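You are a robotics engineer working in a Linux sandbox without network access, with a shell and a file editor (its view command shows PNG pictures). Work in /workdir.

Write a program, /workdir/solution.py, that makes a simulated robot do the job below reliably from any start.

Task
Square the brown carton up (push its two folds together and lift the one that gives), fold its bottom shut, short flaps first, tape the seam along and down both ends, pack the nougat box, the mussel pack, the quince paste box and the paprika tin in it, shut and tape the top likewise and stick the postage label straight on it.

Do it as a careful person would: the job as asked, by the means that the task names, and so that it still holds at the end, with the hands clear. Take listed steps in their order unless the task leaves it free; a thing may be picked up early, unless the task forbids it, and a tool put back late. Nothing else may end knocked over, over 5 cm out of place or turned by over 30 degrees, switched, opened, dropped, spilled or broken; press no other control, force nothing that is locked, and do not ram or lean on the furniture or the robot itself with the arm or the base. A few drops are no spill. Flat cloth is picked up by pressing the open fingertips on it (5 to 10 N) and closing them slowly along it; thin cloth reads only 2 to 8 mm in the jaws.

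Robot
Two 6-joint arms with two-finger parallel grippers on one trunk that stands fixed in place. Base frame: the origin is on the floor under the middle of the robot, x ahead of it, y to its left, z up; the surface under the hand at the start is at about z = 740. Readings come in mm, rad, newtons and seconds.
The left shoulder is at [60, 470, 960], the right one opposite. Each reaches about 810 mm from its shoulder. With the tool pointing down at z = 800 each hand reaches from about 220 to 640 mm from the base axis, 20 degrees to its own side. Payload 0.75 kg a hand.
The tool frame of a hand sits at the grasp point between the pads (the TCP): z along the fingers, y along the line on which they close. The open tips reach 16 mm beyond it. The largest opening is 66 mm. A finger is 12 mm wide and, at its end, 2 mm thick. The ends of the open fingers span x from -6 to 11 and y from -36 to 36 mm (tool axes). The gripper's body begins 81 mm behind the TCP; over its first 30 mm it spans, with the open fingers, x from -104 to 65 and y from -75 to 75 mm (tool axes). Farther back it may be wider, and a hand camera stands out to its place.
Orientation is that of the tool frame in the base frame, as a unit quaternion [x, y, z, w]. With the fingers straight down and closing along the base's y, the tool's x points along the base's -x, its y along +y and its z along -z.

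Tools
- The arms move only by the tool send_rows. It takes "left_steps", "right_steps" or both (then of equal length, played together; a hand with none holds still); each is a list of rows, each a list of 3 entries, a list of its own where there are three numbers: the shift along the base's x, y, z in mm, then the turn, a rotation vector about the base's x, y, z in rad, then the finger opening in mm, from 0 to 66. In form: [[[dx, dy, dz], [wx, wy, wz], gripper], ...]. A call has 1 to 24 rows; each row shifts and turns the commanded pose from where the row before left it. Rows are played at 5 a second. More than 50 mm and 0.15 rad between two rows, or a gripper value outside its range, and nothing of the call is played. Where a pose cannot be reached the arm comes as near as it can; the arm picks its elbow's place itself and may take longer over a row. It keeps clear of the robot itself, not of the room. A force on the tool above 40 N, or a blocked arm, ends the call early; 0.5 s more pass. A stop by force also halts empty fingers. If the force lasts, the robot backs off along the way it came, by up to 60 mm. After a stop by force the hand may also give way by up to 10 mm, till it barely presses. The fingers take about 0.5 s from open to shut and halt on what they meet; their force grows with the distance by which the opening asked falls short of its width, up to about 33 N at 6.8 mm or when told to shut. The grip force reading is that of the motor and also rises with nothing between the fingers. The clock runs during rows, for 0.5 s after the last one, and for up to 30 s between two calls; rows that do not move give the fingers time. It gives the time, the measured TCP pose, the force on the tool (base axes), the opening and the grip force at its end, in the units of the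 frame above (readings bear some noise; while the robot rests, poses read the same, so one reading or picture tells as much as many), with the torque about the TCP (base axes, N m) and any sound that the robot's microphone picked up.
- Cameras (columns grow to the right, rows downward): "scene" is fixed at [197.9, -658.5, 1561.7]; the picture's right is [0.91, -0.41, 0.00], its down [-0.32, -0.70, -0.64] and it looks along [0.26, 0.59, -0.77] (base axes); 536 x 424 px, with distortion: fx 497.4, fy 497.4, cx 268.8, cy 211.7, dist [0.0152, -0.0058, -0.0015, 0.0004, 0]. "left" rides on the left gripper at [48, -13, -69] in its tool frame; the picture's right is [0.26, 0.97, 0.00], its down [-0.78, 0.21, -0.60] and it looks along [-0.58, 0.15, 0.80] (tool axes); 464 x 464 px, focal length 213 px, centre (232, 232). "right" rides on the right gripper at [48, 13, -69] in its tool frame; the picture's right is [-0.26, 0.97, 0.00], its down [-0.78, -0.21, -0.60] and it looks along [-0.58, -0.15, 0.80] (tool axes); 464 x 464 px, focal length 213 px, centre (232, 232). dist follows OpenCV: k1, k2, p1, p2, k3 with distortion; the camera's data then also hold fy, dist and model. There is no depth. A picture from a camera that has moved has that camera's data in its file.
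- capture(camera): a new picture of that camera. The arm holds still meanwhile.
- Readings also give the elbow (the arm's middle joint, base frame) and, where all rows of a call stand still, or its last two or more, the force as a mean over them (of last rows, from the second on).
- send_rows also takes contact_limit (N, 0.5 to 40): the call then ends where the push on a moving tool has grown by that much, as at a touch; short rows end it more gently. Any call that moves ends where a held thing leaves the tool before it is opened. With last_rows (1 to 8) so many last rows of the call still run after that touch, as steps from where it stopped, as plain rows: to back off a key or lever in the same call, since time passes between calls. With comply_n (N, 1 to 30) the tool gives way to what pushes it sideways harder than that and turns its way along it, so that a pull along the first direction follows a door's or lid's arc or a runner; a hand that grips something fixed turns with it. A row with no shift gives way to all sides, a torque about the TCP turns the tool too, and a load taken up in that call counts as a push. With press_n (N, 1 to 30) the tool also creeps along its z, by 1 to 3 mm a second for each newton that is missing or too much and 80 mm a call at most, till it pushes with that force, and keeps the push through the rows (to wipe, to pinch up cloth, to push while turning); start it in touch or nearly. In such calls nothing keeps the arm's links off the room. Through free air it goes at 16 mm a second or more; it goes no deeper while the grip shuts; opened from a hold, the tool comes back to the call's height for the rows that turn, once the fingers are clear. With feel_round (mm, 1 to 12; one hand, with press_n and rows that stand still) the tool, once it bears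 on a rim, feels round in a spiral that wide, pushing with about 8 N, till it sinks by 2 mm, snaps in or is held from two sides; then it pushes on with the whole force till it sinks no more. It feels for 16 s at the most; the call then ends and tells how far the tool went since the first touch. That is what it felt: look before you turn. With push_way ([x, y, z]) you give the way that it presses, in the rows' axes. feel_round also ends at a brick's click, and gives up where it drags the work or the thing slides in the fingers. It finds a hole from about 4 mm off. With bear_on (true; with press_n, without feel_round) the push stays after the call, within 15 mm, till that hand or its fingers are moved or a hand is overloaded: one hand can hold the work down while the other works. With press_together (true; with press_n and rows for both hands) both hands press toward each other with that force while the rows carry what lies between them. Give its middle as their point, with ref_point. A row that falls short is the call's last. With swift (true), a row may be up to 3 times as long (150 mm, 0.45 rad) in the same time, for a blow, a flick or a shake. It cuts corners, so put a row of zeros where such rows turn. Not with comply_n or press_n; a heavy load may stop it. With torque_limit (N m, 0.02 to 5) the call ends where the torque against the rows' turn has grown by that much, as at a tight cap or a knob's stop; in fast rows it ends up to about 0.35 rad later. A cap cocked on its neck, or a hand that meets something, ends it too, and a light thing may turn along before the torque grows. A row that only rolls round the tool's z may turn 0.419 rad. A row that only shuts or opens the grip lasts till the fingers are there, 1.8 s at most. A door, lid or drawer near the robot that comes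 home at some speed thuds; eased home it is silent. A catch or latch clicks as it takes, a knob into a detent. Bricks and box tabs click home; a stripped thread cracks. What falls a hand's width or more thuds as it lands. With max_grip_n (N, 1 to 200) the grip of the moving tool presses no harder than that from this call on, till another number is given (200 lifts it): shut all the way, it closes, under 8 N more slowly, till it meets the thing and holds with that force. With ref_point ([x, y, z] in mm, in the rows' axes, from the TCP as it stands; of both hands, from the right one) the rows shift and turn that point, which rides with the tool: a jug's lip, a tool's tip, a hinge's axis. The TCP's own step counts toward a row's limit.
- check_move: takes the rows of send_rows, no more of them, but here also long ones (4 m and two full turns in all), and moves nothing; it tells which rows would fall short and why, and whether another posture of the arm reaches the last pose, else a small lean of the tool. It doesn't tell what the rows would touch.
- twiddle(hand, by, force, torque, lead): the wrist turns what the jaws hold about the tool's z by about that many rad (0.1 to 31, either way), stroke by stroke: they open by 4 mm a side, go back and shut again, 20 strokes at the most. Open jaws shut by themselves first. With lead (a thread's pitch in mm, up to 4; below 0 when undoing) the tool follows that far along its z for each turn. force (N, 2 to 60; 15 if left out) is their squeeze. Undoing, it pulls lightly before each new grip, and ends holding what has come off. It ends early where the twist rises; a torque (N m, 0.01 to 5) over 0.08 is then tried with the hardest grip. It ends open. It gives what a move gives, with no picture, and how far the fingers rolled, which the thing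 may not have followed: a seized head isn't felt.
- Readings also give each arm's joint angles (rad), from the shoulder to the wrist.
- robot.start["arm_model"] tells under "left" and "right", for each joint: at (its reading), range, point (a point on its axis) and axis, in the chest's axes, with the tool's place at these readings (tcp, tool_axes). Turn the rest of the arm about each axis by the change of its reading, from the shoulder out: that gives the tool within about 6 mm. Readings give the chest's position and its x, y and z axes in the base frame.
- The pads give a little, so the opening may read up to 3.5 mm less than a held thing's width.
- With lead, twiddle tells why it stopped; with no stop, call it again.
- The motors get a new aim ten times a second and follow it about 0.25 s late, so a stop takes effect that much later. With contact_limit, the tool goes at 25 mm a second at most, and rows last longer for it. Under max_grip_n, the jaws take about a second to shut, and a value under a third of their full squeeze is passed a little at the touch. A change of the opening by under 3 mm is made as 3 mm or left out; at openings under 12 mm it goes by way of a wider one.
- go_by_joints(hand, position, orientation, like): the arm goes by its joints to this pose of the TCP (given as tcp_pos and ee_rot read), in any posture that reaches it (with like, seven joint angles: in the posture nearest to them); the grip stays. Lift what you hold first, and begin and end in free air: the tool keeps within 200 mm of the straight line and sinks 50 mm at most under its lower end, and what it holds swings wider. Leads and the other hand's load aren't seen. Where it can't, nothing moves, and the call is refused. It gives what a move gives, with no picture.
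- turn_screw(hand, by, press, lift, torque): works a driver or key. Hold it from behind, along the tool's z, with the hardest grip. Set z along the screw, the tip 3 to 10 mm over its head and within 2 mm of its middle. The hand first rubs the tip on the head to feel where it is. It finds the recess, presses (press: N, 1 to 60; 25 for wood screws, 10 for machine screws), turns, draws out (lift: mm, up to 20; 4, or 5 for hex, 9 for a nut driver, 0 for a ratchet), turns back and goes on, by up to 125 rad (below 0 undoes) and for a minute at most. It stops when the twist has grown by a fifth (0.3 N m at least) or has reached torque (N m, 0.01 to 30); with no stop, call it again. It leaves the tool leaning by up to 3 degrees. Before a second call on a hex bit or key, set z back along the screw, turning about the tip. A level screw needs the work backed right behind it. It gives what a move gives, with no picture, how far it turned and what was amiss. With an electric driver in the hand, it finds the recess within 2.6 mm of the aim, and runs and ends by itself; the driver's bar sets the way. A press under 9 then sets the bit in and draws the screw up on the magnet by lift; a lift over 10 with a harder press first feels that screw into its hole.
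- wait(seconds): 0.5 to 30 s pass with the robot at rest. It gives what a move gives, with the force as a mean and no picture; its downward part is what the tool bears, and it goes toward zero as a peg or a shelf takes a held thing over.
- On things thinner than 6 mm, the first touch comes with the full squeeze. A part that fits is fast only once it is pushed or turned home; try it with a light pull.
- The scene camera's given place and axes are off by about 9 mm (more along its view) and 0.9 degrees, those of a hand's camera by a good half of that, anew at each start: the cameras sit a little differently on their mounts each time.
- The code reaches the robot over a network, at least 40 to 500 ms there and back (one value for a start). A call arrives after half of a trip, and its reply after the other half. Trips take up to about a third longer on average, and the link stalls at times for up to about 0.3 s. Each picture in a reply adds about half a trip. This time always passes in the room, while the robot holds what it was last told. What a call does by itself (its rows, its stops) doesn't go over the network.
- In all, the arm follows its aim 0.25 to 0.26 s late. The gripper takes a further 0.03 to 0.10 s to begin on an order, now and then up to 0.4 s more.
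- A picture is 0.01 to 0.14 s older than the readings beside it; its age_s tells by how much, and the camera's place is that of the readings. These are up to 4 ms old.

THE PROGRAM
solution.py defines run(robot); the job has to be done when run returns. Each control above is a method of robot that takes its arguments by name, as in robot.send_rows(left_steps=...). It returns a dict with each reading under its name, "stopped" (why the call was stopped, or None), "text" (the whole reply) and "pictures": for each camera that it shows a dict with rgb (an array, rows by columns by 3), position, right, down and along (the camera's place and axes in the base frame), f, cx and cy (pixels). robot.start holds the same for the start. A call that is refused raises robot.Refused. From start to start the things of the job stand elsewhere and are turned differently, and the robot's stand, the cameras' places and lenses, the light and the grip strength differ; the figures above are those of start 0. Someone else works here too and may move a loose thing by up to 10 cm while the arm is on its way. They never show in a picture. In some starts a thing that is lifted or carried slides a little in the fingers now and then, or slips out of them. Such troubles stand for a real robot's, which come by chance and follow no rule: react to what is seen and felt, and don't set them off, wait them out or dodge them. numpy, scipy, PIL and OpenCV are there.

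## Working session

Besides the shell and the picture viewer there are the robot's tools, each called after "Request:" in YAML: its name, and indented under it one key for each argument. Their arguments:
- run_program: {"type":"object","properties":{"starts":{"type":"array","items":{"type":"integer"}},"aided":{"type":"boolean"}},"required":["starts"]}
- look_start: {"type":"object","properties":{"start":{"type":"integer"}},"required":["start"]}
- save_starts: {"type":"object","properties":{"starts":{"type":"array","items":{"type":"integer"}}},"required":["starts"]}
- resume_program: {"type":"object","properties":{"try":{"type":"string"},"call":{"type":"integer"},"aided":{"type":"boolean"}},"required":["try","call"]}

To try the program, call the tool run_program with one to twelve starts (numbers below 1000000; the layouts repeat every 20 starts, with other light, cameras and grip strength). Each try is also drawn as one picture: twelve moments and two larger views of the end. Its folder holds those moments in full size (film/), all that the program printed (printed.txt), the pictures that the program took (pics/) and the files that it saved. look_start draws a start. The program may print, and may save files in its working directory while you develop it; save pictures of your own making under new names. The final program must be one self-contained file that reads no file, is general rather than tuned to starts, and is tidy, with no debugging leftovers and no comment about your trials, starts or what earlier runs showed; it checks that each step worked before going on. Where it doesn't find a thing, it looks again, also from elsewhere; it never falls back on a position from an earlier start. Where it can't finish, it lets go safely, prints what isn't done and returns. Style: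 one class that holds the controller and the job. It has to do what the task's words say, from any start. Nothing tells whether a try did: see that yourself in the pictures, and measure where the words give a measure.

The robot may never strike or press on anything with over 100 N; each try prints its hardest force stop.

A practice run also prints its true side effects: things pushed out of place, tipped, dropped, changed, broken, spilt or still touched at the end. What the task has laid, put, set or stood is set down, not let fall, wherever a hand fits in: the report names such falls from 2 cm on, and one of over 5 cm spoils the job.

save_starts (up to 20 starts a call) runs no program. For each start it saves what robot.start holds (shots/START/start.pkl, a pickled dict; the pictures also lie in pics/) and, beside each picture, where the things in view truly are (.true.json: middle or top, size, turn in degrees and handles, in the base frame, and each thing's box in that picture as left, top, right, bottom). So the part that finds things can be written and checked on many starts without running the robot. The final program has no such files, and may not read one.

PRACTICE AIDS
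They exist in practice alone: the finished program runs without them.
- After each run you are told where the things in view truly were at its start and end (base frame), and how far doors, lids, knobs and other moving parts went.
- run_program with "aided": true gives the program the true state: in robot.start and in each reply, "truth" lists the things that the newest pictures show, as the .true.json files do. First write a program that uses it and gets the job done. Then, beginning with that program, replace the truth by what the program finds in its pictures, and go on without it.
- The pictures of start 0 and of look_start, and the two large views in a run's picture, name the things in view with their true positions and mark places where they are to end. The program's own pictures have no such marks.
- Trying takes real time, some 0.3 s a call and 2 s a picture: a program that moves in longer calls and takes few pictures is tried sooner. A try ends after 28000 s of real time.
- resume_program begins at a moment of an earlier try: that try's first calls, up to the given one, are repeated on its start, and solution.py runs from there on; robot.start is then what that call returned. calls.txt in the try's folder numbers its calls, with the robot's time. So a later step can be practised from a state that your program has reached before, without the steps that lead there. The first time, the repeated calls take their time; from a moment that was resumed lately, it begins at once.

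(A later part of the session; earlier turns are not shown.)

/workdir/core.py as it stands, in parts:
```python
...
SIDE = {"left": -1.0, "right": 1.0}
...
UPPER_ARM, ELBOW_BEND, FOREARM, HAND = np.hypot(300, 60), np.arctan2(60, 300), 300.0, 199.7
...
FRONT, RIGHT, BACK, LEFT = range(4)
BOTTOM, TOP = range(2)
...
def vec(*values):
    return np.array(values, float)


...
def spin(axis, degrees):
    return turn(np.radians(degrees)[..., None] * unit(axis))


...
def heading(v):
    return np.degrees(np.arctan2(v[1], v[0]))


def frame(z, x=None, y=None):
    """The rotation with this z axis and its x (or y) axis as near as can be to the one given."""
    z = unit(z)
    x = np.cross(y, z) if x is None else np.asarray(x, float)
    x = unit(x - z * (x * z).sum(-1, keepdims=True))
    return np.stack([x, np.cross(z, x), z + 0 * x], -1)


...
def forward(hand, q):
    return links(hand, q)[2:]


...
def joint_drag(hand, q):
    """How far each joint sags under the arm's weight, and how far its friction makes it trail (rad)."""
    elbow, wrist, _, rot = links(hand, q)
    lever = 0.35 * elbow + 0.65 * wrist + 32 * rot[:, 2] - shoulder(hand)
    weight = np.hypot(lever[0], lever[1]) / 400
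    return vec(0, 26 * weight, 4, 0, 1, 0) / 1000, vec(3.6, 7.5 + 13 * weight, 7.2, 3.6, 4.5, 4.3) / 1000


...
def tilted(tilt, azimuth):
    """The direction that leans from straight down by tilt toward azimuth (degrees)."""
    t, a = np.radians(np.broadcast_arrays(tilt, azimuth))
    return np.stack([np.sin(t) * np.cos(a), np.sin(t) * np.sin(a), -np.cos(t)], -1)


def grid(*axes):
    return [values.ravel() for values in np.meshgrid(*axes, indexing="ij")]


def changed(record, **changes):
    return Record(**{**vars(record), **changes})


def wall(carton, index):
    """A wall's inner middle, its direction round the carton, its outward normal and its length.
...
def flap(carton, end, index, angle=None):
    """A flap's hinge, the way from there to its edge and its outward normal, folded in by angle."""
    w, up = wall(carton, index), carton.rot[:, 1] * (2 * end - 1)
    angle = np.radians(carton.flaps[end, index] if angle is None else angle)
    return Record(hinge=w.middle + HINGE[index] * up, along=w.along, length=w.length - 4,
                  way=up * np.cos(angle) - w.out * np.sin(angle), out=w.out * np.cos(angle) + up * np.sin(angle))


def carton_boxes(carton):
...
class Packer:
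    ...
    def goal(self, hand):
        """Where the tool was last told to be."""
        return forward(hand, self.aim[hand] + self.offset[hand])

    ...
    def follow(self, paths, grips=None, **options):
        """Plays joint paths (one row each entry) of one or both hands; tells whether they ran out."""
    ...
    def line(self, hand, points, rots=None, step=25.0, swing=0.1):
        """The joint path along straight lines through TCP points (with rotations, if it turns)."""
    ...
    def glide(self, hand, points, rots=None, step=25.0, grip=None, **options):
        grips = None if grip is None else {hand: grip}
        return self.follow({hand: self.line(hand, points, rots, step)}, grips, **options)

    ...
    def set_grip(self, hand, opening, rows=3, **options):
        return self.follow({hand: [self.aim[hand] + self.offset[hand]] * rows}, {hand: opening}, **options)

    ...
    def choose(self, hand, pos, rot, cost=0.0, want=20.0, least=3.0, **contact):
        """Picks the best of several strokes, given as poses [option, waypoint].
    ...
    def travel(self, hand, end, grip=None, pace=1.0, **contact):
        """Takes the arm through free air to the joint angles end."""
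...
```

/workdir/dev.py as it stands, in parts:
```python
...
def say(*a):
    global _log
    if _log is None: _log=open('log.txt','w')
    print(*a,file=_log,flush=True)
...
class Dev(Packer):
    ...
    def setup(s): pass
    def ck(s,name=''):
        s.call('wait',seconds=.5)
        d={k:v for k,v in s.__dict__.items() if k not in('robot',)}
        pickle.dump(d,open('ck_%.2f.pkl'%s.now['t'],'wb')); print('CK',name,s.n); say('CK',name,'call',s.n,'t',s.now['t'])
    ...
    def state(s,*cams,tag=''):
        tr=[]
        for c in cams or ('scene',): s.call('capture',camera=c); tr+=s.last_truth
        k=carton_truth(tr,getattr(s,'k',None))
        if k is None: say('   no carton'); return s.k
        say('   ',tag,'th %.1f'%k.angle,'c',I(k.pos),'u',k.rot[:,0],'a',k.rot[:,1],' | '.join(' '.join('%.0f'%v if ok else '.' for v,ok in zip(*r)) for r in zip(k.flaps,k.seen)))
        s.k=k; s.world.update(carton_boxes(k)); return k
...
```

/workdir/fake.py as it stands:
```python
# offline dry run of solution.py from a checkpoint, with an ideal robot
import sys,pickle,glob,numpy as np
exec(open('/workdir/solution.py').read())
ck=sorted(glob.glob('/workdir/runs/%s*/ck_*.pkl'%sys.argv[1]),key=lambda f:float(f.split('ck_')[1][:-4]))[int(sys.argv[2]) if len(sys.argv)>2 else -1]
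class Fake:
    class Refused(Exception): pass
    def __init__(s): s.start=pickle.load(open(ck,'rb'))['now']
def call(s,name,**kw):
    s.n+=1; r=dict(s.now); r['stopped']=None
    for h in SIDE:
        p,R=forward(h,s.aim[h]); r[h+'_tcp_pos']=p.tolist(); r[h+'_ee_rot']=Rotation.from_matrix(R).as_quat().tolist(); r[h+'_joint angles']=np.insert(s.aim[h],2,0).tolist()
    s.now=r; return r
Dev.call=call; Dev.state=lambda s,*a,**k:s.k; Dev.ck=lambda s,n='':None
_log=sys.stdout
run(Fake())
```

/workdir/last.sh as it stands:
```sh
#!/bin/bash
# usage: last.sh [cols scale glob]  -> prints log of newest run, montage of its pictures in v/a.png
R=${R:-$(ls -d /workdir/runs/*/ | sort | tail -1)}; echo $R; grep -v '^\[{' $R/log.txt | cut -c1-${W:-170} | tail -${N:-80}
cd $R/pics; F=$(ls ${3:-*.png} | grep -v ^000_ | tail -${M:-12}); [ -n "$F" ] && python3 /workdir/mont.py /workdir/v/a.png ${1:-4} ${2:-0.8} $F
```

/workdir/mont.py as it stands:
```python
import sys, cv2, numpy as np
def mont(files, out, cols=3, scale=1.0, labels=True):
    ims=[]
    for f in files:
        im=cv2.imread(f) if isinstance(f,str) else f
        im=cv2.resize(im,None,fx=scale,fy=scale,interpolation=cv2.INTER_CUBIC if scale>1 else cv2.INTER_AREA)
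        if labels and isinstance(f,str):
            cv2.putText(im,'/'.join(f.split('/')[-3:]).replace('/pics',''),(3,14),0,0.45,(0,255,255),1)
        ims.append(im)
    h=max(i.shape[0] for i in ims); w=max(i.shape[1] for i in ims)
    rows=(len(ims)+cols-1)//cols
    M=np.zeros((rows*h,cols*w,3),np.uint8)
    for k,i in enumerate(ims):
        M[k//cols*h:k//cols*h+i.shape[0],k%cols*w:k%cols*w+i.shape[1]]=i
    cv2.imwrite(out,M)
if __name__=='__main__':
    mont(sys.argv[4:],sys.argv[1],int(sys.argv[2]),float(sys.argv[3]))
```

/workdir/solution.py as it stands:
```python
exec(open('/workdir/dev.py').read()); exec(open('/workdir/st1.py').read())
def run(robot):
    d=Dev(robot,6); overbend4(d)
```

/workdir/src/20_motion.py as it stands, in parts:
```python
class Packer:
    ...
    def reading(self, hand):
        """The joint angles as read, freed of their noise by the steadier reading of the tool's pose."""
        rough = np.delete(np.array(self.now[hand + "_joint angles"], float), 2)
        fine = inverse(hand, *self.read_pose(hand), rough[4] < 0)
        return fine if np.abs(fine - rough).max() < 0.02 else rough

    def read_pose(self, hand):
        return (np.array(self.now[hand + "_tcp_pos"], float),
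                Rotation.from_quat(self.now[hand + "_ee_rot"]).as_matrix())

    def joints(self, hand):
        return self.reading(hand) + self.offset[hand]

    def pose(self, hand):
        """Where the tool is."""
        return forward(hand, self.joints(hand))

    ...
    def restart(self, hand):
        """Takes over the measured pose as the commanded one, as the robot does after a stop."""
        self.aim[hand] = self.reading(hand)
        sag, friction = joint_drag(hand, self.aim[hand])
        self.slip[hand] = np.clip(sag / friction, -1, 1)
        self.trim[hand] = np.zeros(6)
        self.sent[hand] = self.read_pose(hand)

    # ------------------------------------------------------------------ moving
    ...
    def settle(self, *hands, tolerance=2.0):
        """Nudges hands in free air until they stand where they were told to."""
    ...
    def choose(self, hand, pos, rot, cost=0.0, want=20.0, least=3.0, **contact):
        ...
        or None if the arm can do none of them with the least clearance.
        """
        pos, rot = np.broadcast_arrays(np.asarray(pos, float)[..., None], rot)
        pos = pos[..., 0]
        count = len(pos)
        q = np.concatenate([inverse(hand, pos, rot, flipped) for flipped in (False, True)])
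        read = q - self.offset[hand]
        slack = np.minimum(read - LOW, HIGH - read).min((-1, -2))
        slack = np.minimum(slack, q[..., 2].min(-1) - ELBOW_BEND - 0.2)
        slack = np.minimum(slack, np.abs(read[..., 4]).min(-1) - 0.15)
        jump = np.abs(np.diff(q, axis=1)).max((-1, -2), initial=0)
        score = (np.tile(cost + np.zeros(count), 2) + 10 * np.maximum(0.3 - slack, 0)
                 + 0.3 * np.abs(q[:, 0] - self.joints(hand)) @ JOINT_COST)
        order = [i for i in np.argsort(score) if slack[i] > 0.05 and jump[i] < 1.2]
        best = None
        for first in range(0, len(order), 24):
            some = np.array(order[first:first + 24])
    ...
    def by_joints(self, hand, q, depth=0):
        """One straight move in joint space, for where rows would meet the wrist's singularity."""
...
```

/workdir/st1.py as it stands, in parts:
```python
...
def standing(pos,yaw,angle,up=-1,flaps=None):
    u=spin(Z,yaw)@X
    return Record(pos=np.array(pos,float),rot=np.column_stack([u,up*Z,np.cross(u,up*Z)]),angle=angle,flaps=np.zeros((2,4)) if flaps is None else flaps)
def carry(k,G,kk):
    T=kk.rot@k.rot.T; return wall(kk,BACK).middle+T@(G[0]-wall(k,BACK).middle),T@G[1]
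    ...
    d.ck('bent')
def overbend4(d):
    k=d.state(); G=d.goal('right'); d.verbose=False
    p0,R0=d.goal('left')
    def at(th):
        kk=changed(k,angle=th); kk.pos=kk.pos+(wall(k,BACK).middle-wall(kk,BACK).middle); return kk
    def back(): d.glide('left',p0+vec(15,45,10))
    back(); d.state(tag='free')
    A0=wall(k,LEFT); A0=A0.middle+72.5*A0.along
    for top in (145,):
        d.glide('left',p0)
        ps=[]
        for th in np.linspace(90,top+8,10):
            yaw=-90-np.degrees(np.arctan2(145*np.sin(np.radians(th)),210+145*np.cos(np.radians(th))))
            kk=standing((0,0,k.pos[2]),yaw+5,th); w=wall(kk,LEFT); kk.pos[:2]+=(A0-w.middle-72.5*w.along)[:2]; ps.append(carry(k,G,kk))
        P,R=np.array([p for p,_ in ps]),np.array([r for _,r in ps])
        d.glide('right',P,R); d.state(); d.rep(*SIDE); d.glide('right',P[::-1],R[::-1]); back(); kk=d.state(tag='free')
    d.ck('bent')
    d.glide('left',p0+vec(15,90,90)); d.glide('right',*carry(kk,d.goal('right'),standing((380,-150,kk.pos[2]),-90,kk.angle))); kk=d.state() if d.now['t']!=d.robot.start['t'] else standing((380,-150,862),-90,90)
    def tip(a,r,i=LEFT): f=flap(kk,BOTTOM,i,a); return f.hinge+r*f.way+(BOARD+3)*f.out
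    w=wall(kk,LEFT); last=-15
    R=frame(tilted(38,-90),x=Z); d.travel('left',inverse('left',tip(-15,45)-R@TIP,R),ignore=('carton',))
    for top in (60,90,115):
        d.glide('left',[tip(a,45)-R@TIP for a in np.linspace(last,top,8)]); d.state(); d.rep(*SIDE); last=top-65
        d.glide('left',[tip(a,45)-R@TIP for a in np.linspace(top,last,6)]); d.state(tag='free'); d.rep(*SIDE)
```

View /workdir/v/a.png

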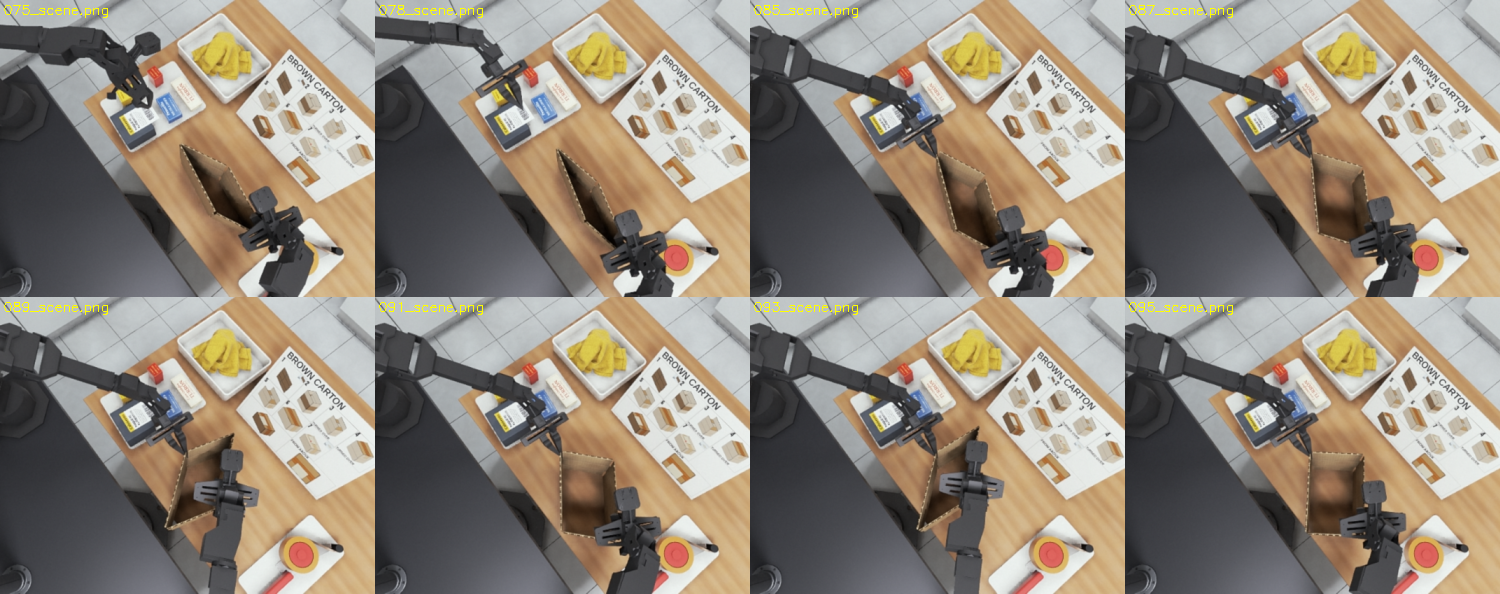

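Request:
resume_program:
  try: "runs/043_start6"
  call: 79
  aided: true

```text
start 6: the program ran to its end; ended at 131 s after 26 calls; force stops 0; side effects: carton back bottom is still touched; picture: runs/045_start6/film.png
truly, at the start (base frame, mm): brown carton middle [431.0, -128.0, 742.0], turned -90.0 degrees; nougat box middle [572.0, 200.0, 759.0], turned 87.0 degrees; brown carton inside top [388.0, -128.0, 816.0], turned -90.0 degrees; mussel pack middle [486.0, 193.0, 762.0], turned 82.0 degrees; quince paste box middle [398.0, 326.0, 766.0], turned 81.0 degrees; paprika tin middle [518.0, 315.0, 781.0], turned 91.0 degrees; postage label middle [372.0, 203.0, 823.0], turned 85.0 degrees; label feeder middle [346.0, 206.0, 785.0], turned 85.0 degrees; brown carton left bottom flap middle [349.0, -95.0, 748.0], turned to 0.0 degrees (shut 90.0, open 0.0); brown carton front bottom flap middle [345.0, -128.0, 742.0], turned to 0.0 degrees (shut 90.0, open 0.0); brown carton left wall middle [431.0, -95.0, 748.0], turned to 2.0 degrees (shut 90.0, open 0.0); parcel board middle [451.0, 246.0, 744.0], turned 85.0 degrees; brown carton left top flap middle [512.0, -95.0, 748.0], turned to 0.0 degrees (shut 90.0, open 0.0); brown carton back bottom flap middle [346.0, -273.0, 751.0], turned to 0.0 degrees (shut 90.0, open 0.0); brown carton front top flap middle [516.0, -128.0, 742.0], turned to 0.0 degrees (shut 90.0, open 0.0); brown carton back wall middle [431.0, -273.0, 751.0], turned to 178.0 degrees (shut 90.0, open 0.0)
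truly, at the end (base frame, mm): brown carton middle [296.0, -220.0, 862.0], turned -85.0 degrees; nougat box middle [572.0, 200.0, 759.0], turned 87.0 degrees; brown carton inside top [369.0, -213.0, 905.0], turned -85.0 degrees; mussel pack middle [486.0, 193.0, 762.0], turned 82.0 degrees; quince paste box middle [398.0, 326.0, 766.0], turned 81.0 degrees; paprika tin middle [518.0, 315.0, 781.0], turned 91.0 degrees; postage label middle [372.0, 203.0, 823.0], turned 85.0 degrees; brown carton left bottom flap middle [356.0, -94.0, 944.0], turned to 1.4 degrees (shut 90.0, open 0.0); brown carton back bottom flap middle [437.0, -179.0, 949.0], turned to 0.4 degrees (shut 90.0, open 0.0); brown carton left wall middle [357.0, -93.0, 863.0], turned to 101.0 degrees (shut 90.0, open 0.0); brown carton right bottom flap middle [376.0, -306.0, 944.0], turned to 0.0 degrees (shut 90.0, open 0.0); brown carton back wall middle [439.0, -178.0, 864.0], turned to 79.0 degrees (shut 90.0, open 0.0); brown carton front bottom flap middle [293.0, -220.0, 947.0], turned to -1.3 degrees (shut 90.0, open 0.0); brown carton right wall middle [378.0, -305.0, 863.0], turned to 101.0 degrees (shut 90.0, open 0.0); brown carton left top flap middle [359.0, -92.0, 782.0], turned to -1.3 degrees (shut 90.0, open 0.0); brown carton back top flap middle [440.0, -178.0, 779.0], turned to 0.2 degrees (shut 90.0, open 0.0)
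truly, parts that move: brown carton left bottom flap turns from 90 (shut) to 0 (open) degrees: 0 at the start, -2.1 to 3.6 on the way, 1.4 at the end; brown carton front bottom flap turns from 90 (shut) to 0 (open) degrees: 0 at the start, -1.4 to 0 on the way, -1.3 at the end; brown carton left wall turns from 90 (shut) to 0 (open) degrees: 2 at the start, 2 to 135 on the way, 101 at the end; brown carton left top flap turns from 90 (shut) to 0 (open) degrees: 0 at the start, -1.4 to 0 on the way, -1.3 at the end; brown carton back bottom flap turns from 90 (shut) to 0 (open) degrees: 0 at the start, -0.8 to 5.7 on the way, 0.4 at the end; brown carton front top flap turns from 90 (shut) to 0 (open) degrees: 0 at the start, -0.4 to 0.9 on the way, 0.9 at the end; brown carton back wall turns from 90 (shut) to 0 (open) degrees: 178 at the start, 45 to 178 on the way, 79 at the end; brown carton right bottom flap turns from 90 (shut) to 0 (open) degrees: 0 at the start, 0 to 0 on the way, 0 at the end
CK bent 87
```

```bash
cd /workdir && M=12 ./last.sh 4 0.7
```

```text
/workdir/runs/045_start6/
loaded /workdir/runs/043_start6/ck_102.80.pkl
     th 89.9 c 375 -160 862 u [-0.66 -0.75 -0.  ] a [ 0.01 -0.   -1.  ] -1 0 2 -1 | -0 . . -1
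    free th 62.3 c 387 -134 867 u [-0.55 -0.84 -0.02] a [-0.01  0.03 -1.  ] -1 0 1 -1 | -0 . . -1
     th 135.0 c 418 -106 864 u [-0.45 -0.89  0.02] a [ 0.01 -0.03 -1.  ] -1 0 6 -2 | . . 0 -1
[83]  l 395 -18 925 e -3 -2 9 F -12 16 3 gap 0.0 | r 464 -115 984 e 29 -36 10 F 1 -27 2 gap 2.8
    free th 62.8 c 411 -135 866 u [-0.41 -0.91 -0.01] a [-0.03  0.02 -1.  ] -1 0 2 -1 | 1 . . -1
CK bent call 87 t 112.8
     th 63.9 c 368 -151 863 u [ 0.08 -1.    0.  ] a [ 0.02  0.   -1.  ] -1 0 0 -1 | . -1 0 .
     th 94.6 c 365 -191 863 u [ 0.09 -1.   -0.  ] a [ 0.02  0.   -1.  ] -1 0 0 3 | . . 0 -1
[93]  l 348 -70 961 e 2 -0 12 F -7 14 0 gap 0.0 | r 439 -218 984 e -4 1 6 F -8 -4 -3 gap 2.4
    free th 94.7 c 365 -191 863 u [ 0.09 -1.   -0.  ] a [ 0.02  0.   -1.  ] -1 0 0 1 | . . 0 -1
[95]  l 363 -27 976 e 1 -0 11 F 10 -12 -1 gap 0.0 | r 439 -218 984 e -4 1 6 F -7 -3 -1 gap 2.4
     th 100.9 c 367 -199 863 u [ 0.1 -1.  -0. ] a [ 0.02  0.   -1.  ] -1 0 0 4 | . . 0 -1
[97]  l 344 -79 939 e 2 -0 13 F 1 -0 6 gap 0.0 | r 440 -218 984 e -3 1 6 F -5 -4 -1 gap 2.4
    free th 100.6 c 367 -198 863 u [ 0.09 -1.   -0.  ] a [ 0.02  0.   -1.  ] -1 0 0 1 | . . 0 -1
[99]  l 356 -50 975 e 3 -1 12 F 10 -14 -1 gap 0.0 | r 440 -218 984 e -3 1 6 F -5 -3 0 gap 2.4
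     th 101.0 c 367 -199 863 u [ 0.1 -1.  -0. ] a [ 0.02  0.   -1.  ] -1 0 0 1 | . . 0 -1
[101]  l 344 -77 919 e 0 0 12 F 1 -2 4 gap 0.0 | r 440 -218 983 e -3 1 6 F -5 -3 -1 gap 2.4
    free th 101.0 c 368 -199 863 u [ 0.1 -1.  -0. ] a [ 0.02  0.   -1.  ] -1 0 0 1 | . . 0 -1
[103]  l 350 -65 964 e 3 -0 10 F 9 -15 -2 gap 0.0 | r 440 -218 983 e -3 1 6 F -4 -2 -1 gap 2.4
```

```bash
cd /workdir
cat >> st1.py <<'EOF'
def tip_pose(point,normal,R,gap=0):
    corners=np.array([(x,y*(gap/2+2),0) for x in (-6,7) for y in (-1,1)])
    return point-R@TIP+normal*np.max(-(normal@R)@corners.T,-1)[...,None]
def fold_plan(d,h,k,end,i,angles,r=50,side=0,tilts=(0,10,20,30,45,55),opening=0):
    f=flap(k,end,i,0); az0=heading(-f.out)
    t,az,ro=grid(tilts,az0+np.array([-60,-30,0,30,60]),np.arange(0,360,45))
    R=frame(tilted(t,az),x=f.out)@spin(Z,ro); P=[]
    for a in angles:
        f=flap(k,end,i,a); P.append(tip_pose(f.hinge+r*f.way+BOARD*f.out+side*f.along,f.out,R))
    P=np.stack(P,1); P=np.concatenate([P[:,:1]+40*Z,P],1)
    b=d.choose(h,P,R[:,None],cost=np.abs(t-25)/20+np.abs(az-az0)/60,opening=opening,ignore=(f'carton flap {end}{i}','arm'),touch=('carton wall',),want=12,least=0)
    say(h,'fold',t[b.index],az[b.index]-az0,ro[b.index],'room %.0f'%b.room); return b
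def shorts(d):
    k=d.state(); d.verbose=False; p,R=d.goal('left'); d.glide('left',p+vec(15,90,90))
    yaw=heading(k.rot[:,0]); d.glide('right',*carry(k,d.goal('right'),standing((390,-130,k.pos[2]-2),-100,k.angle)))
    d.set_grip('right',30); p,R=d.goal('right'); d.glide('right',p-60*R[:,2]); k=d.state() if d.now['t']!=d.robot.start['t'] else standing((390,-130,862),-100,62)
    d.ck('free')
    sq=changed(k,angle=90); d.world.update(carton_boxes(sq)); A=[-45,-20,0,20,40,60,75,90,105]
    B={h:fold_plan(d,h,sq,BOTTOM,i,A) for h,i in (('left',LEFT),('right',RIGHT))}; d.world.update(carton_boxes(k))
    for h in SIDE: d.travel(h,B[h].q[0],grip=0)
    d.verbose=True
    def go(js): d.follow({h:d.line(h,B[h].pos[js],step=12) for h in SIDE}); d.state()
    for js in ([1,2,3],[4],[5],[6],[7,8]): go(js)
    d.ck('shorts')
    for js in ([9],[8,7],[6,5],[4,3]): go(js)
    d.ck('released')
EOF
sed -i 's/overbend4(d)/shorts(d)/' solution.py; python3 fake.py 045 2>&1| tail -12; grep -n wait runs/045_start6/calls.txt | tail -2
```

```text
loaded /workdir/runs/045_start6/ck_112.80.pkl
left fold 30 0.0 225 room 15
right fold 30 0.0 45 room 19
[94]  l 411 -10 971 e 0 -0 -0 F 9 -7 -7 gap 0.0 | r 369 -250 971 e 0 0 0 F 11 2 -2 gap 2.8
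[95]  l 408 -28 971 e 0 0 -0 F 9 -7 -7 gap 0.0 | r 372 -231 970 e -0 0 0 F 11 2 -2 gap 2.8
[96]  l 405 -46 963 e -0 0 -0 F 9 -7 -7 gap 0.0 | r 375 -214 963 e 0 -0 0 F 11 2 -2 gap 2.8
[97]  l 402 -60 949 e -0 0 0 F 9 -7 -7 gap 0.0 | r 378 -200 949 e -0 0 0 F 11 2 -2 gap 2.8
[98]  l 401 -68 927 e 0 0 -0 F 9 -7 -7 gap 0.0 | r 379 -192 928 e 0 -0 0 F 11 2 -2 gap 2.8
[99]  l 401 -68 915 e 0 0 -0 F 9 -7 -7 gap 0.0 | r 379 -192 916 e 0 0 0 F 11 2 -2 gap 2.8
[100]  l 401 -65 939 e 0 -0 0 F 9 -7 -7 gap 0.0 | r 379 -195 939 e 0 -0 0 F 11 2 -2 gap 2.8
[101]  l 405 -46 963 e 0 -0 0 F 9 -7 -7 gap 0.0 | r 375 -214 963 e 0 -0 0 F 11 2 -2 gap 2.8
[102]  l 411 -10 971 e 0 -0 -0 F 9 -7 -7 gap 0.0 | r 369 -250 971 e 0 0 0 F 11 2 -2 gap 2.8
79:79 102.8 s wait
89:89 112.8 s wait
```

Request:
resume_program:
  try: "runs/045_start6"
  call: 89
  aided: true

```text
start 6: the program ran to its end; ended at 140 s after 29 calls; force stops 0; side effects: none; picture: runs/046_start6/film.png
truly, at the start (base frame, mm): brown carton middle [431.0, -128.0, 742.0], turned -90.0 degrees; nougat box middle [572.0, 200.0, 759.0], turned 87.0 degrees; brown carton inside top [388.0, -128.0, 816.0], turned -90.0 degrees; mussel pack middle [486.0, 193.0, 762.0], turned 82.0 degrees; quince paste box middle [398.0, 326.0, 766.0], turned 81.0 degrees; paprika tin middle [518.0, 315.0, 781.0], turned 91.0 degrees; postage label middle [372.0, 203.0, 823.0], turned 85.0 degrees; label feeder middle [346.0, 206.0, 785.0], turned 85.0 degrees; brown carton left bottom flap middle [349.0, -95.0, 748.0], turned to 0.0 degrees (shut 90.0, open 0.0); brown carton front bottom flap middle [345.0, -128.0, 742.0], turned to 0.0 degrees (shut 90.0, open 0.0); brown carton left wall middle [431.0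, -95.0, 748.0], turned to 2.0 degrees (shut 90.0, open 0.0); parcel board middle [451.0, 246.0, 744.0], turned 85.0 degrees; brown carton left top flap middle [512.0, -95.0, 748.0], turned to 0.0 degrees (shut 90.0, open 0.0); brown carton back bottom flap middle [346.0, -273.0, 751.0], turned to 0.0 degrees (shut 90.0, open 0.0); brown carton front top flap middle [516.0, -128.0, 742.0], turned to 0.0 degrees (shut 90.0, open 0.0); brown carton back wall middle [431.0, -273.0, 751.0], turned to 178.0 degrees (shut 90.0, open 0.0)
truly, at the end (base frame, mm): brown carton middle [295.0, -163.0, 861.0], turned -48.0 degrees; nougat box middle [572.0, 200.0, 759.0], turned 87.0 degrees; brown carton inside top [350.0, -114.0, 904.0], turned -48.0 degrees; paprika tin middle [518.0, 315.0, 781.0], turned 91.0 degrees; postage label middle [372.0, 203.0, 823.0], turned 85.0 degrees; brown carton right bottom flap middle [438.0, -233.0, 943.0], turned to 0.3 degrees (shut 90.0, open 0.0); brown carton front bottom flap middle [294.0, -164.0, 947.0], turned to -1.0 degrees (shut 90.0, open 0.0); brown carton left bottom flap middle [298.0, -73.0, 943.0], turned to 1.4 degrees (shut 90.0, open 0.0); brown carton back bottom flap middle [442.0, -142.0, 947.0], turned to -0.6 degrees (shut 90.0, open 0.0); brown carton right wall middle [438.0, -233.0, 861.0], turned to 56.0 degrees (shut 90.0, open 0.0); brown carton left wall middle [298.0, -72.0, 861.0], turned to 56.0 degrees (shut 90.0, open 0.0); brown carton back wall middle [441.0, -142.0, 861.0], turned to 124.0 degrees (shut 90.0, open 0.0); brown carton right top flap middle [438.0, -234.0, 780.0], turned to -1.2 degrees (shut 90.0, open 0.0); brown carton front top flap middle [295.0, -163.0, 776.0], turned to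 -0.3 degrees (shut 90.0, open 0.0); brown carton left top flap middle [298.0, -71.0, 780.0], turned to -1.3 degrees (shut 90.0, open 0.0); brown carton back top flap middle [441.0, -142.0, 776.0], turned to 0.1 degrees (shut 90.0, open 0.0)
truly, parts that move: brown carton left bottom flap turns from 90 (shut) to 0 (open) degrees: 0 at the start, -2.1 to 3.6 on the way, 1.4 at the end; brown carton front bottom flap turns from 90 (shut) to 0 (open) degrees: 0 at the start, -1.4 to 0 on the way, -1 at the end; brown carton left wall turns from 90 (shut) to 0 (open) degrees: 2 at the start, 2 to 135 on the way, 56 at the end; brown carton left top flap turns from 90 (shut) to 0 (open) degrees: 0 at the start, -1.4 to 0 on the way, -1.3 at the end; brown carton back bottom flap turns from 90 (shut) to 0 (open) degrees: 0 at the start, -0.9 to 5.7 on the way, -0.6 at the end; brown carton front top flap turns from 90 (shut) to 0 (open) degrees: 0 at the start, -0.4 to 0.9 on the way, -0.3 at the end; brown carton back wall turns from 90 (shut) to 0 (open) degrees: 178 at the start, 45 to 178 on the way, 124 at the end; brown carton right bottom flap turns from 90 (shut) to 0 (open) degrees: 0 at the start, 0 to 2.8 on the way, 0.3 at the end
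CK free 94
CK shorts 107
CK released 116
```

```bash
cd /workdir && M=9 ./last.sh 3 0.9
```

```text
/workdir/runs/046_start6/
loaded /workdir/runs/045_start6/ck_112.80.pkl
     th 62.5 c 411 -135 866 u [-0.41 -0.91 -0.01] a [-0.03  0.02 -1.  ] -1 0 2 -1 | 1 . . -1
     th 64.5 c 379 -129 861 u [-0.1 -1.   0. ] a [-0. -0. -1.] -1 0 1 -1 | . -1 0 .
CK free call 94 t 120.5
left fold 30 0.0 225 room 15
right fold 30 0.0 45 room 18
[97]  l 393 -8 983 e 1 -1 13 F -11 12 -4 gap 0.0 | r 362 -249 975 e -5 1 5 F -7 -4 -1 gap 0.0
     th 66.0 c 378 -132 861 u [-0.1 -1.   0. ] a [-0. -0. -1.] -1 0 1 -0 | 1 -1 0 -1
[99]  l 392 -25 982 e 2 1 13 F -12 14 -3 gap 0.0 | r 365 -232 976 e -5 -0 6 F -8 -5 -1 gap 0.0
     th 59.7 c 385 -132 861 u [ 0.29 -0.96  0.  ] a [ 0.  0. -1.] -1 3 1 4 | 1 -1 0 -1
[101]  l 391 -44 974 e 3 0 12 F -13 16 -3 gap 0.0 | r 366 -214 968 e -5 -0 6 F -8 -6 -0 gap 0.0
     th 42.9 c 380 -131 861 u [ 0.5  -0.87 -0.  ] a [-0. -0. -1.] -1 3 -0 4 | . -1 0 -1
[103]  l 391 -59 963 e 4 -1 15 F -14 17 -3 gap 0.0 | r 369 -200 956 e -3 0 7 F -6 -8 2 gap 0.0
     th 34.8 c 378 -130 861 u [ 0.6 -0.8  0. ] a [ 0.  0. -1.] -1 3 -0 2 | . -1 . -1
[105]  l 389 -67 941 e 3 0 15 F 2 -0 6 gap 0.0 | r 370 -192 934 e -3 -0 7 F 1 -2 6 gap 0.0
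     th 26.9 c 377 -129 861 u [ 0.58 -0.82  0.  ] a [ 0. -0. -1.] -1 2 -0 2 | . -1 -0 .
CK shorts call 107 t 133.1
[108]  l 389 -68 928 e 3 -1 14 F 1 -0 5 gap 0.0 | r 370 -190 924 e -3 2 8 F 3 -1 6 gap 0.0
     th 25.8 c 377 -130 861 u [ 0.59 -0.81  0.  ] a [-0. -0. -1.] -1 2 -0 2 | . -1 . -1
[110]  l 390 -65 948 e 4 -1 10 F 4 -4 -6 gap 0.0 | r 369 -195 943 e -4 -0 5 F -0 0 -7 gap 0.0
     th 29.7 c 374 -133 877 u [ 0.59 -0.81  0.  ] a [-0.05 -0.04 -1.  ] -1 1 -0 2 | . -1 -0 .
[112]  l 390 -46 970 e 2 -1 8 F 14 -17 -1 gap 0.0 | r 366 -214 967 e -5 -0 5 F 7 5 -2 gap 0.0
     th 45.6 c 372 -136 885 u [ 0.62 -0.79  0.01] a [-0.06 -0.05 -1.  ] -1 1 -0 2 | -0 -1 . -1
[114]  l 394 -10 980 e 2 -2 10 F 13 -14 1 gap 0.0 | r 362 -249 978 e -5 1 7 F 10 6 -1 gap 0.0
     th 56.0 c 368 -152 861 u [ 0.66 -0.75 -0.  ] a [ 0.  0. -1.] -1 0 -1 1 | -0 -1 0 -1
CK released call 116 t 139.6
```

View /workdir/v/a.png

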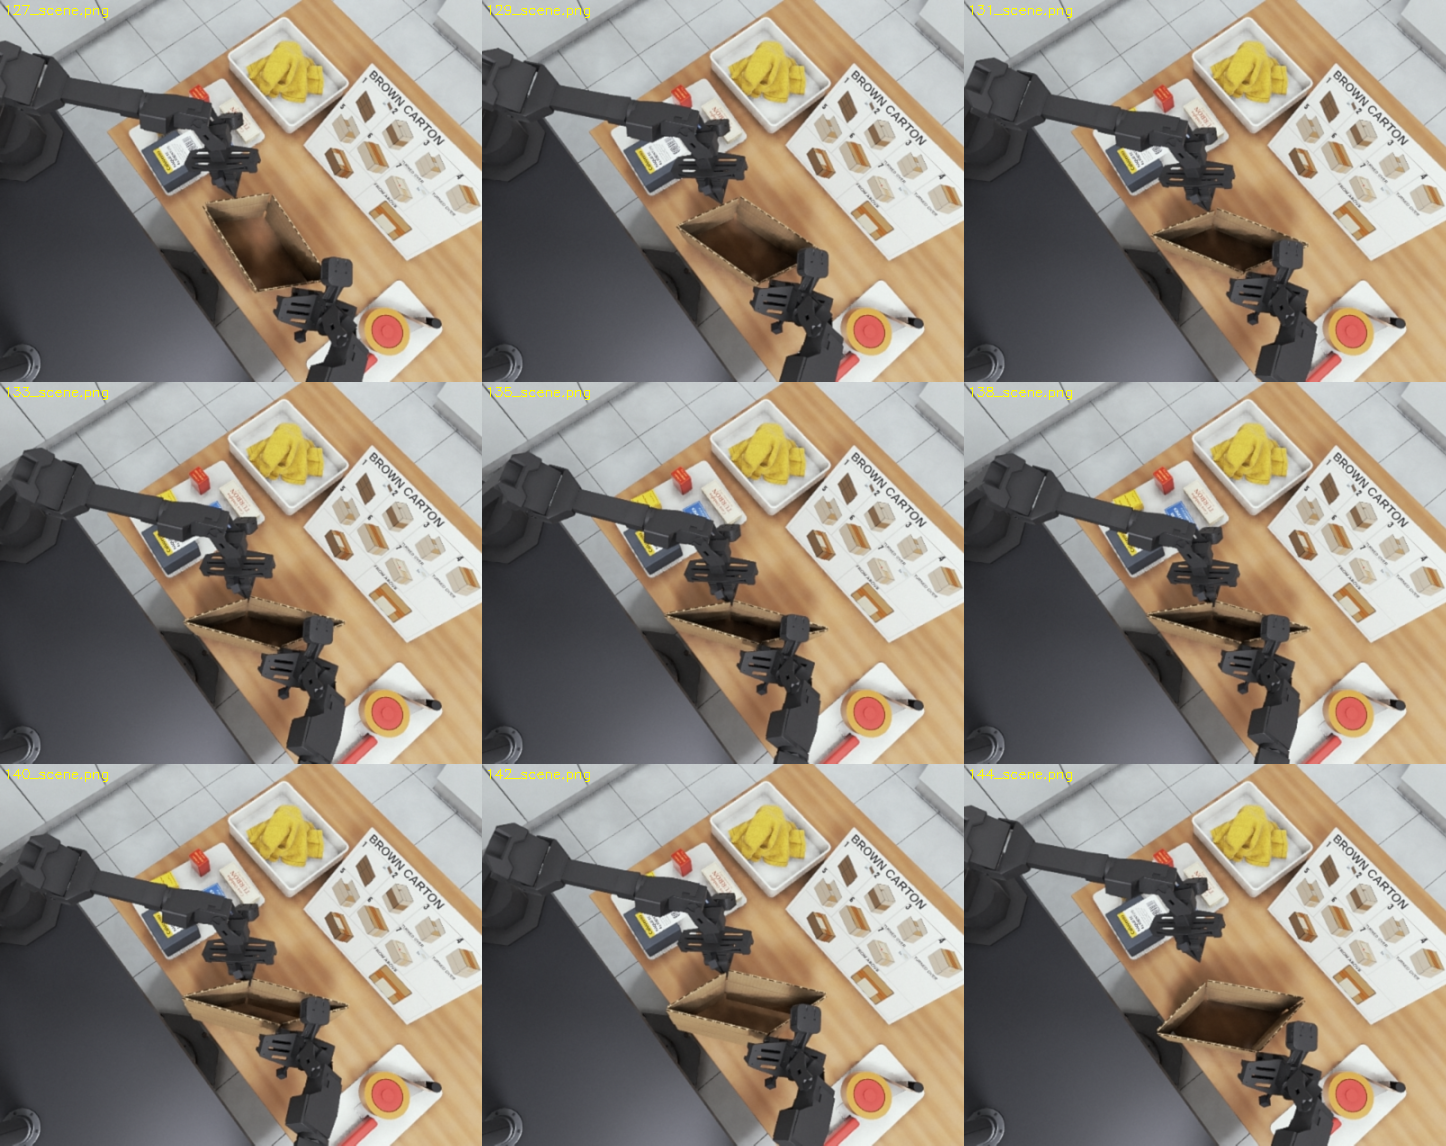

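```bash
cd /workdir && python3 - <<'EOF'
s=open('src/20_motion.py').read()
s=s.replace('''        """Takes over the measured pose as the commanded one, as the robot does after a stop."""
        self.aim[hand] = self.reading(hand)
        sag, friction = joint_drag(hand, self.aim[hand])
        self.slip[hand] = np.clip(sag / friction, -1, 1)
        self.trim[hand] = np.zeros(6)
        self.sent[hand] = self.read_pose(hand)
''','''        """Takes the arm to be told to stay where it is, as it is after a stop."""
        self.aim[hand] = self.reading(hand)
        self.slip[hand], self.trim[hand] = np.zeros(6), np.zeros(6)
        self.sent[hand] = forward(hand, self.aim[hand] - joint_drag(hand, self.aim[hand])[0])
''')
s=s.replace("q[..., 2].min(-1) - ELBOW_BEND - 0.2)","q[..., 2].min(-1) - ELBOW_BEND - 0.38)")
open('src/20_motion.py','w').write(s)
s=open('dev.py').read()
s=s.replace("    def ck(s,name=''):","    def sync(s):\n        for h in SIDE: s.by_joints(h,s.joints(h))\n    def ck(s,name=''):")
open('dev.py','w').write(s)
EOF
cat >> st1.py <<'EOF'
def short1(d):
    d.n=89; k=d.state(); d.verbose=False; p,R=d.goal('left'); d.glide('left',p+vec(15,90,90)); d.sync()
    G=d.pose('right'); kk=standing((390,-130,k.pos[2]-4),-100,k.angle); d.glide('right',*carry(k,G,kk)); d.settle('right')
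    k=d.state() if d.now['t']!=d.robot.start['t'] else kk
    d.ck('held')
    sq=changed(k,angle=90); sq.pos=sq.pos+wall(k,BACK).middle-wall(sq,BACK).middle; d.world.update(carton_boxes(sq)); A=[-45,-20,0,15,30,45,60,75,90,105]
    B=fold_plan(d,'left',sq,BOTTOM,LEFT,A,r=55,side=-38); d.world.update(carton_boxes(k))
    d.travel('left',B.q[0],grip=0); d.settle('left')
    d.verbose=True
    def go(js): d.glide('left',B.pos[js],step=12); d.state()
    for js in ([1,2,3],[4],[5],[6],[7],[8,9]): go(js)
    d.ck('short')
    for js in ([10],[9,8],[7,6],[5,4,3]): go(js)
    d.ck('released')
EOF
sed -i 's/shorts(d)/short1(d)/' solution.py; python3 fake.py 045 2>&1| tail -12
```

```text
loaded /workdir/runs/045_start6/ck_112.80.pkl
left fold 45 30.0 225 room 23
[95]  l 430 -45 974 e -0 0 0 F 9 -7 -7 gap 0.0
[96]  l 427 -60 974 e 0 -0 0 F 9 -7 -7 gap 0.0
[97]  l 424 -75 970 e 0 -0 -0 F 9 -7 -7 gap 0.0
[98]  l 422 -88 962 e 0 -0 0 F 9 -7 -7 gap 0.0
[99]  l 420 -98 951 e 0 0 -0 F 9 -7 -7 gap 0.0
[100]  l 419 -108 924 e 0 0 -0 F 9 -7 -7 gap 0.0
[101]  l 419 -108 911 e 0 0 0 F 9 -7 -7 gap 0.0
[102]  l 419 -105 938 e 0 -0 -0 F 9 -7 -7 gap 0.0
[103]  l 422 -88 962 e 0 -0 -0 F 9 -7 -7 gap 0.0
[104]  l 430 -45 974 e 0 0 0 F 9 -7 -7 gap 0.0
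```

Request:
resume_program:
  try: "runs/045_start6"
  call: 89
  aided: true

```text
start 6: the program ran to its end; ended at 138 s after 30 calls; force stops 0; side effects: carton back bottom is still touched; picture: runs/047_start6/film.png
truly, at the start (base frame, mm): brown carton middle [431.0, -128.0, 742.0], turned -90.0 degrees; nougat box middle [572.0, 200.0, 759.0], turned 87.0 degrees; brown carton inside top [388.0, -128.0, 816.0], turned -90.0 degrees; mussel pack middle [486.0, 193.0, 762.0], turned 82.0 degrees; quince paste box middle [398.0, 326.0, 766.0], turned 81.0 degrees; paprika tin middle [518.0, 315.0, 781.0], turned 91.0 degrees; postage label middle [372.0, 203.0, 823.0], turned 85.0 degrees; label feeder middle [346.0, 206.0, 785.0], turned 85.0 degrees; brown carton left bottom flap middle [349.0, -95.0, 748.0], turned to 0.0 degrees (shut 90.0, open 0.0); brown carton front bottom flap middle [345.0, -128.0, 742.0], turned to 0.0 degrees (shut 90.0, open 0.0); brown carton left wall middle [431.0, -95.0, 748.0], turned to 2.0 degrees (shut 90.0, open 0.0); parcel board middle [451.0, 246.0, 744.0], turned 85.0 degrees; brown carton left top flap middle [512.0, -95.0, 748.0], turned to 0.0 degrees (shut 90.0, open 0.0); brown carton back bottom flap middle [346.0, -273.0, 751.0], turned to 0.0 degrees (shut 90.0, open 0.0); brown carton front top flap middle [516.0, -128.0, 742.0], turned to 0.0 degrees (shut 90.0, open 0.0); brown carton back wall middle [431.0, -273.0, 751.0], turned to 178.0 degrees (shut 90.0, open 0.0)
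truly, at the end (base frame, mm): brown carton middle [294.0, -159.0, 863.0], turned -95.0 degrees; nougat box middle [572.0, 200.0, 759.0], turned 87.0 degrees; brown carton inside top [368.0, -166.0, 905.0], turned -95.0 degrees; mussel pack middle [486.0, 193.0, 762.0], turned 82.0 degrees; quince paste box middle [398.0, 326.0, 766.0], turned 81.0 degrees; paprika tin middle [518.0, 315.0, 781.0], turned 91.0 degrees; postage label middle [372.0, 203.0, 823.0], turned 85.0 degrees; brown carton left bottom flap middle [377.0, -59.0, 945.0], turned to 1.4 degrees (shut 90.0, open 0.0); brown carton back bottom flap middle [441.0, -170.0, 948.0], turned to 1.6 degrees (shut 90.0, open 0.0); brown carton right bottom flap middle [359.0, -271.0, 943.0], turned to 0.0 degrees (shut 90.0, open 0.0); brown carton left wall middle [377.0, -57.0, 864.0], turned to 90.9 degrees (shut 90.0, open 0.0); brown carton back wall middle [442.0, -169.0, 863.0], turned to 89.1 degrees (shut 90.0, open 0.0); brown carton right wall middle [359.0, -270.0, 861.0], turned to 90.9 degrees (shut 90.0, open 0.0); brown carton front bottom flap middle [293.0, -159.0, 948.0], turned to -1.3 degrees (shut 90.0, open 0.0); brown carton left top flap middle [378.0, -56.0, 783.0], turned to -1.3 degrees (shut 90.0, open 0.0); brown carton back top flap middle [442.0, -168.0, 778.0], turned to 1.1 degrees (shut 90.0, open 0.0)
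truly, parts that move: brown carton left bottom flap turns from 90 (shut) to 0 (open) degrees: 0 at the start, -1.1 to 10.4 on the way, 1.4 at the end; brown carton front bottom flap turns from 90 (shut) to 0 (open) degrees: 0 at the start, -1.3 to 0 on the way, -1.3 at the end; brown carton left wall turns from 90 (shut) to 0 (open) degrees: 2 at the start, 2 to 135 on the way, 90.9 at the end; brown carton left top flap turns from 90 (shut) to 0 (open) degrees: 0 at the start, -1.3 to 0 on the way, -1.3 at the end; brown carton back bottom flap turns from 90 (shut) to 0 (open) degrees: 0 at the start, -4.2 to 4.2 on the way, 1.6 at the end; brown carton front top flap turns from 90 (shut) to 0 (open) degrees: 0 at the start, -1.8 to 0.9 on the way, -1.4 at the end; brown carton back wall turns from 90 (shut) to 0 (open) degrees: 178 at the start, 45 to 178 on the way, 89.1 at the end; brown carton right bottom flap turns from 90 (shut) to 0 (open) degrees: 0 at the start, 0 to 0 on the way, 0 at the end
CK held 96
CK short 110
CK released 119
```

```bash
cd /workdir && M=8 ./last.sh 4 0.7
```

```text
/workdir/runs/047_start6/
loaded /workdir/runs/045_start6/ck_112.80.pkl
     th 62.5 c 411 -135 866 u [-0.41 -0.91 -0.01] a [-0.03  0.02 -1.  ] -1 0 2 -1 | 1 . . -1
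     th 63.5 c 379 -132 862 u [-0.1  -0.99  0.  ] a [ 0. -0. -1.] -1 0 2 -1 | . -1 0 .
CK held call 96 t 118.7
left fold 45 30.0 225 room 22
[98]  l 416 -41 972 e 3 3 -1 F -8 13 -2 gap 0.0
     th 76.8 c 370 -147 862 u [-0.09 -1.    0.  ] a [ 0. -0. -1.] -1 0 2 5 | . . 0 -1
[100]  l 414 -56 972 e 3 3 -1 F -10 15 -1 gap 0.0
     th 92.3 c 366 -167 861 u [-0.08 -1.   -0.  ] a [ 0.  0. -1.] -1 0 1 10 | . . 0 -1
[102]  l 416 -67 969 e 6 6 0 F -10 20 -1 gap 0.0
     th 107.8 c 368 -189 861 u [-0.09 -1.   -0.  ] a [ 0.  0. -1.] -1 0 -0 9 | . . 0 -1
[104]  l 413 -81 962 e 5 6 1 F -13 21 1 gap 0.0
     th 120.9 c 373 -206 861 u [-0.11 -0.99 -0.  ] a [ 0.  0. -1.] -1 0 -3 9 | . . 0 -1
[106]  l 410 -91 953 e 3 6 2 F -11 23 3 gap 0.0
     th 127.9 c 377 -214 861 u [-0.15 -0.99 -0.  ] a [-0.  0. -1.] -1 0 -4 10 | . -1 1 -1
[108]  l 403 -105 921 e -4 2 -2 F -2 4 7 gap 0.0
     th 135.0 c 392 -226 861 u [-0.14 -0.99  0.  ] a [-0. -0. -1.] -1 0 3 -0 | -2 . 4 -1
CK short call 110 t 130.9
[111]  l 403 -106 915 e -3 1 5 F -4 6 11 gap 0.0
     th 135.0 c 394 -226 862 u [-0.13 -0.99  0.  ] a [ 0. -0. -1.] -1 0 4 -1 | -2 . 3 -1
[113]  l 402 -102 918 e -5 2 -19 F -1 -3 -10 gap 0.0
     th 135.0 c 391 -221 863 u [-0.14 -0.99 -0.01] a [-0.01  0.01 -1.  ] -1 0 4 -1 | -1 . 1 -1
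[115]  l 407 -85 956 e -2 1 -5 F 10 -15 -2 gap 0.0
     th 133.5 c 385 -215 863 u [-0.1  -0.99 -0.02] a [-0.01  0.02 -1.  ] -1 0 3 -0 | . -1 1 -1
[117]  l 414 -43 970 e 1 1 -3 F 10 -14 -0 gap 0.0
     th 91.0 c 368 -164 863 u [-0.09 -1.   -0.01] a [ 0.    0.01 -1.  ] -1 0 2 1 | . . 1 -1
CK released call 119 t 137.9
```

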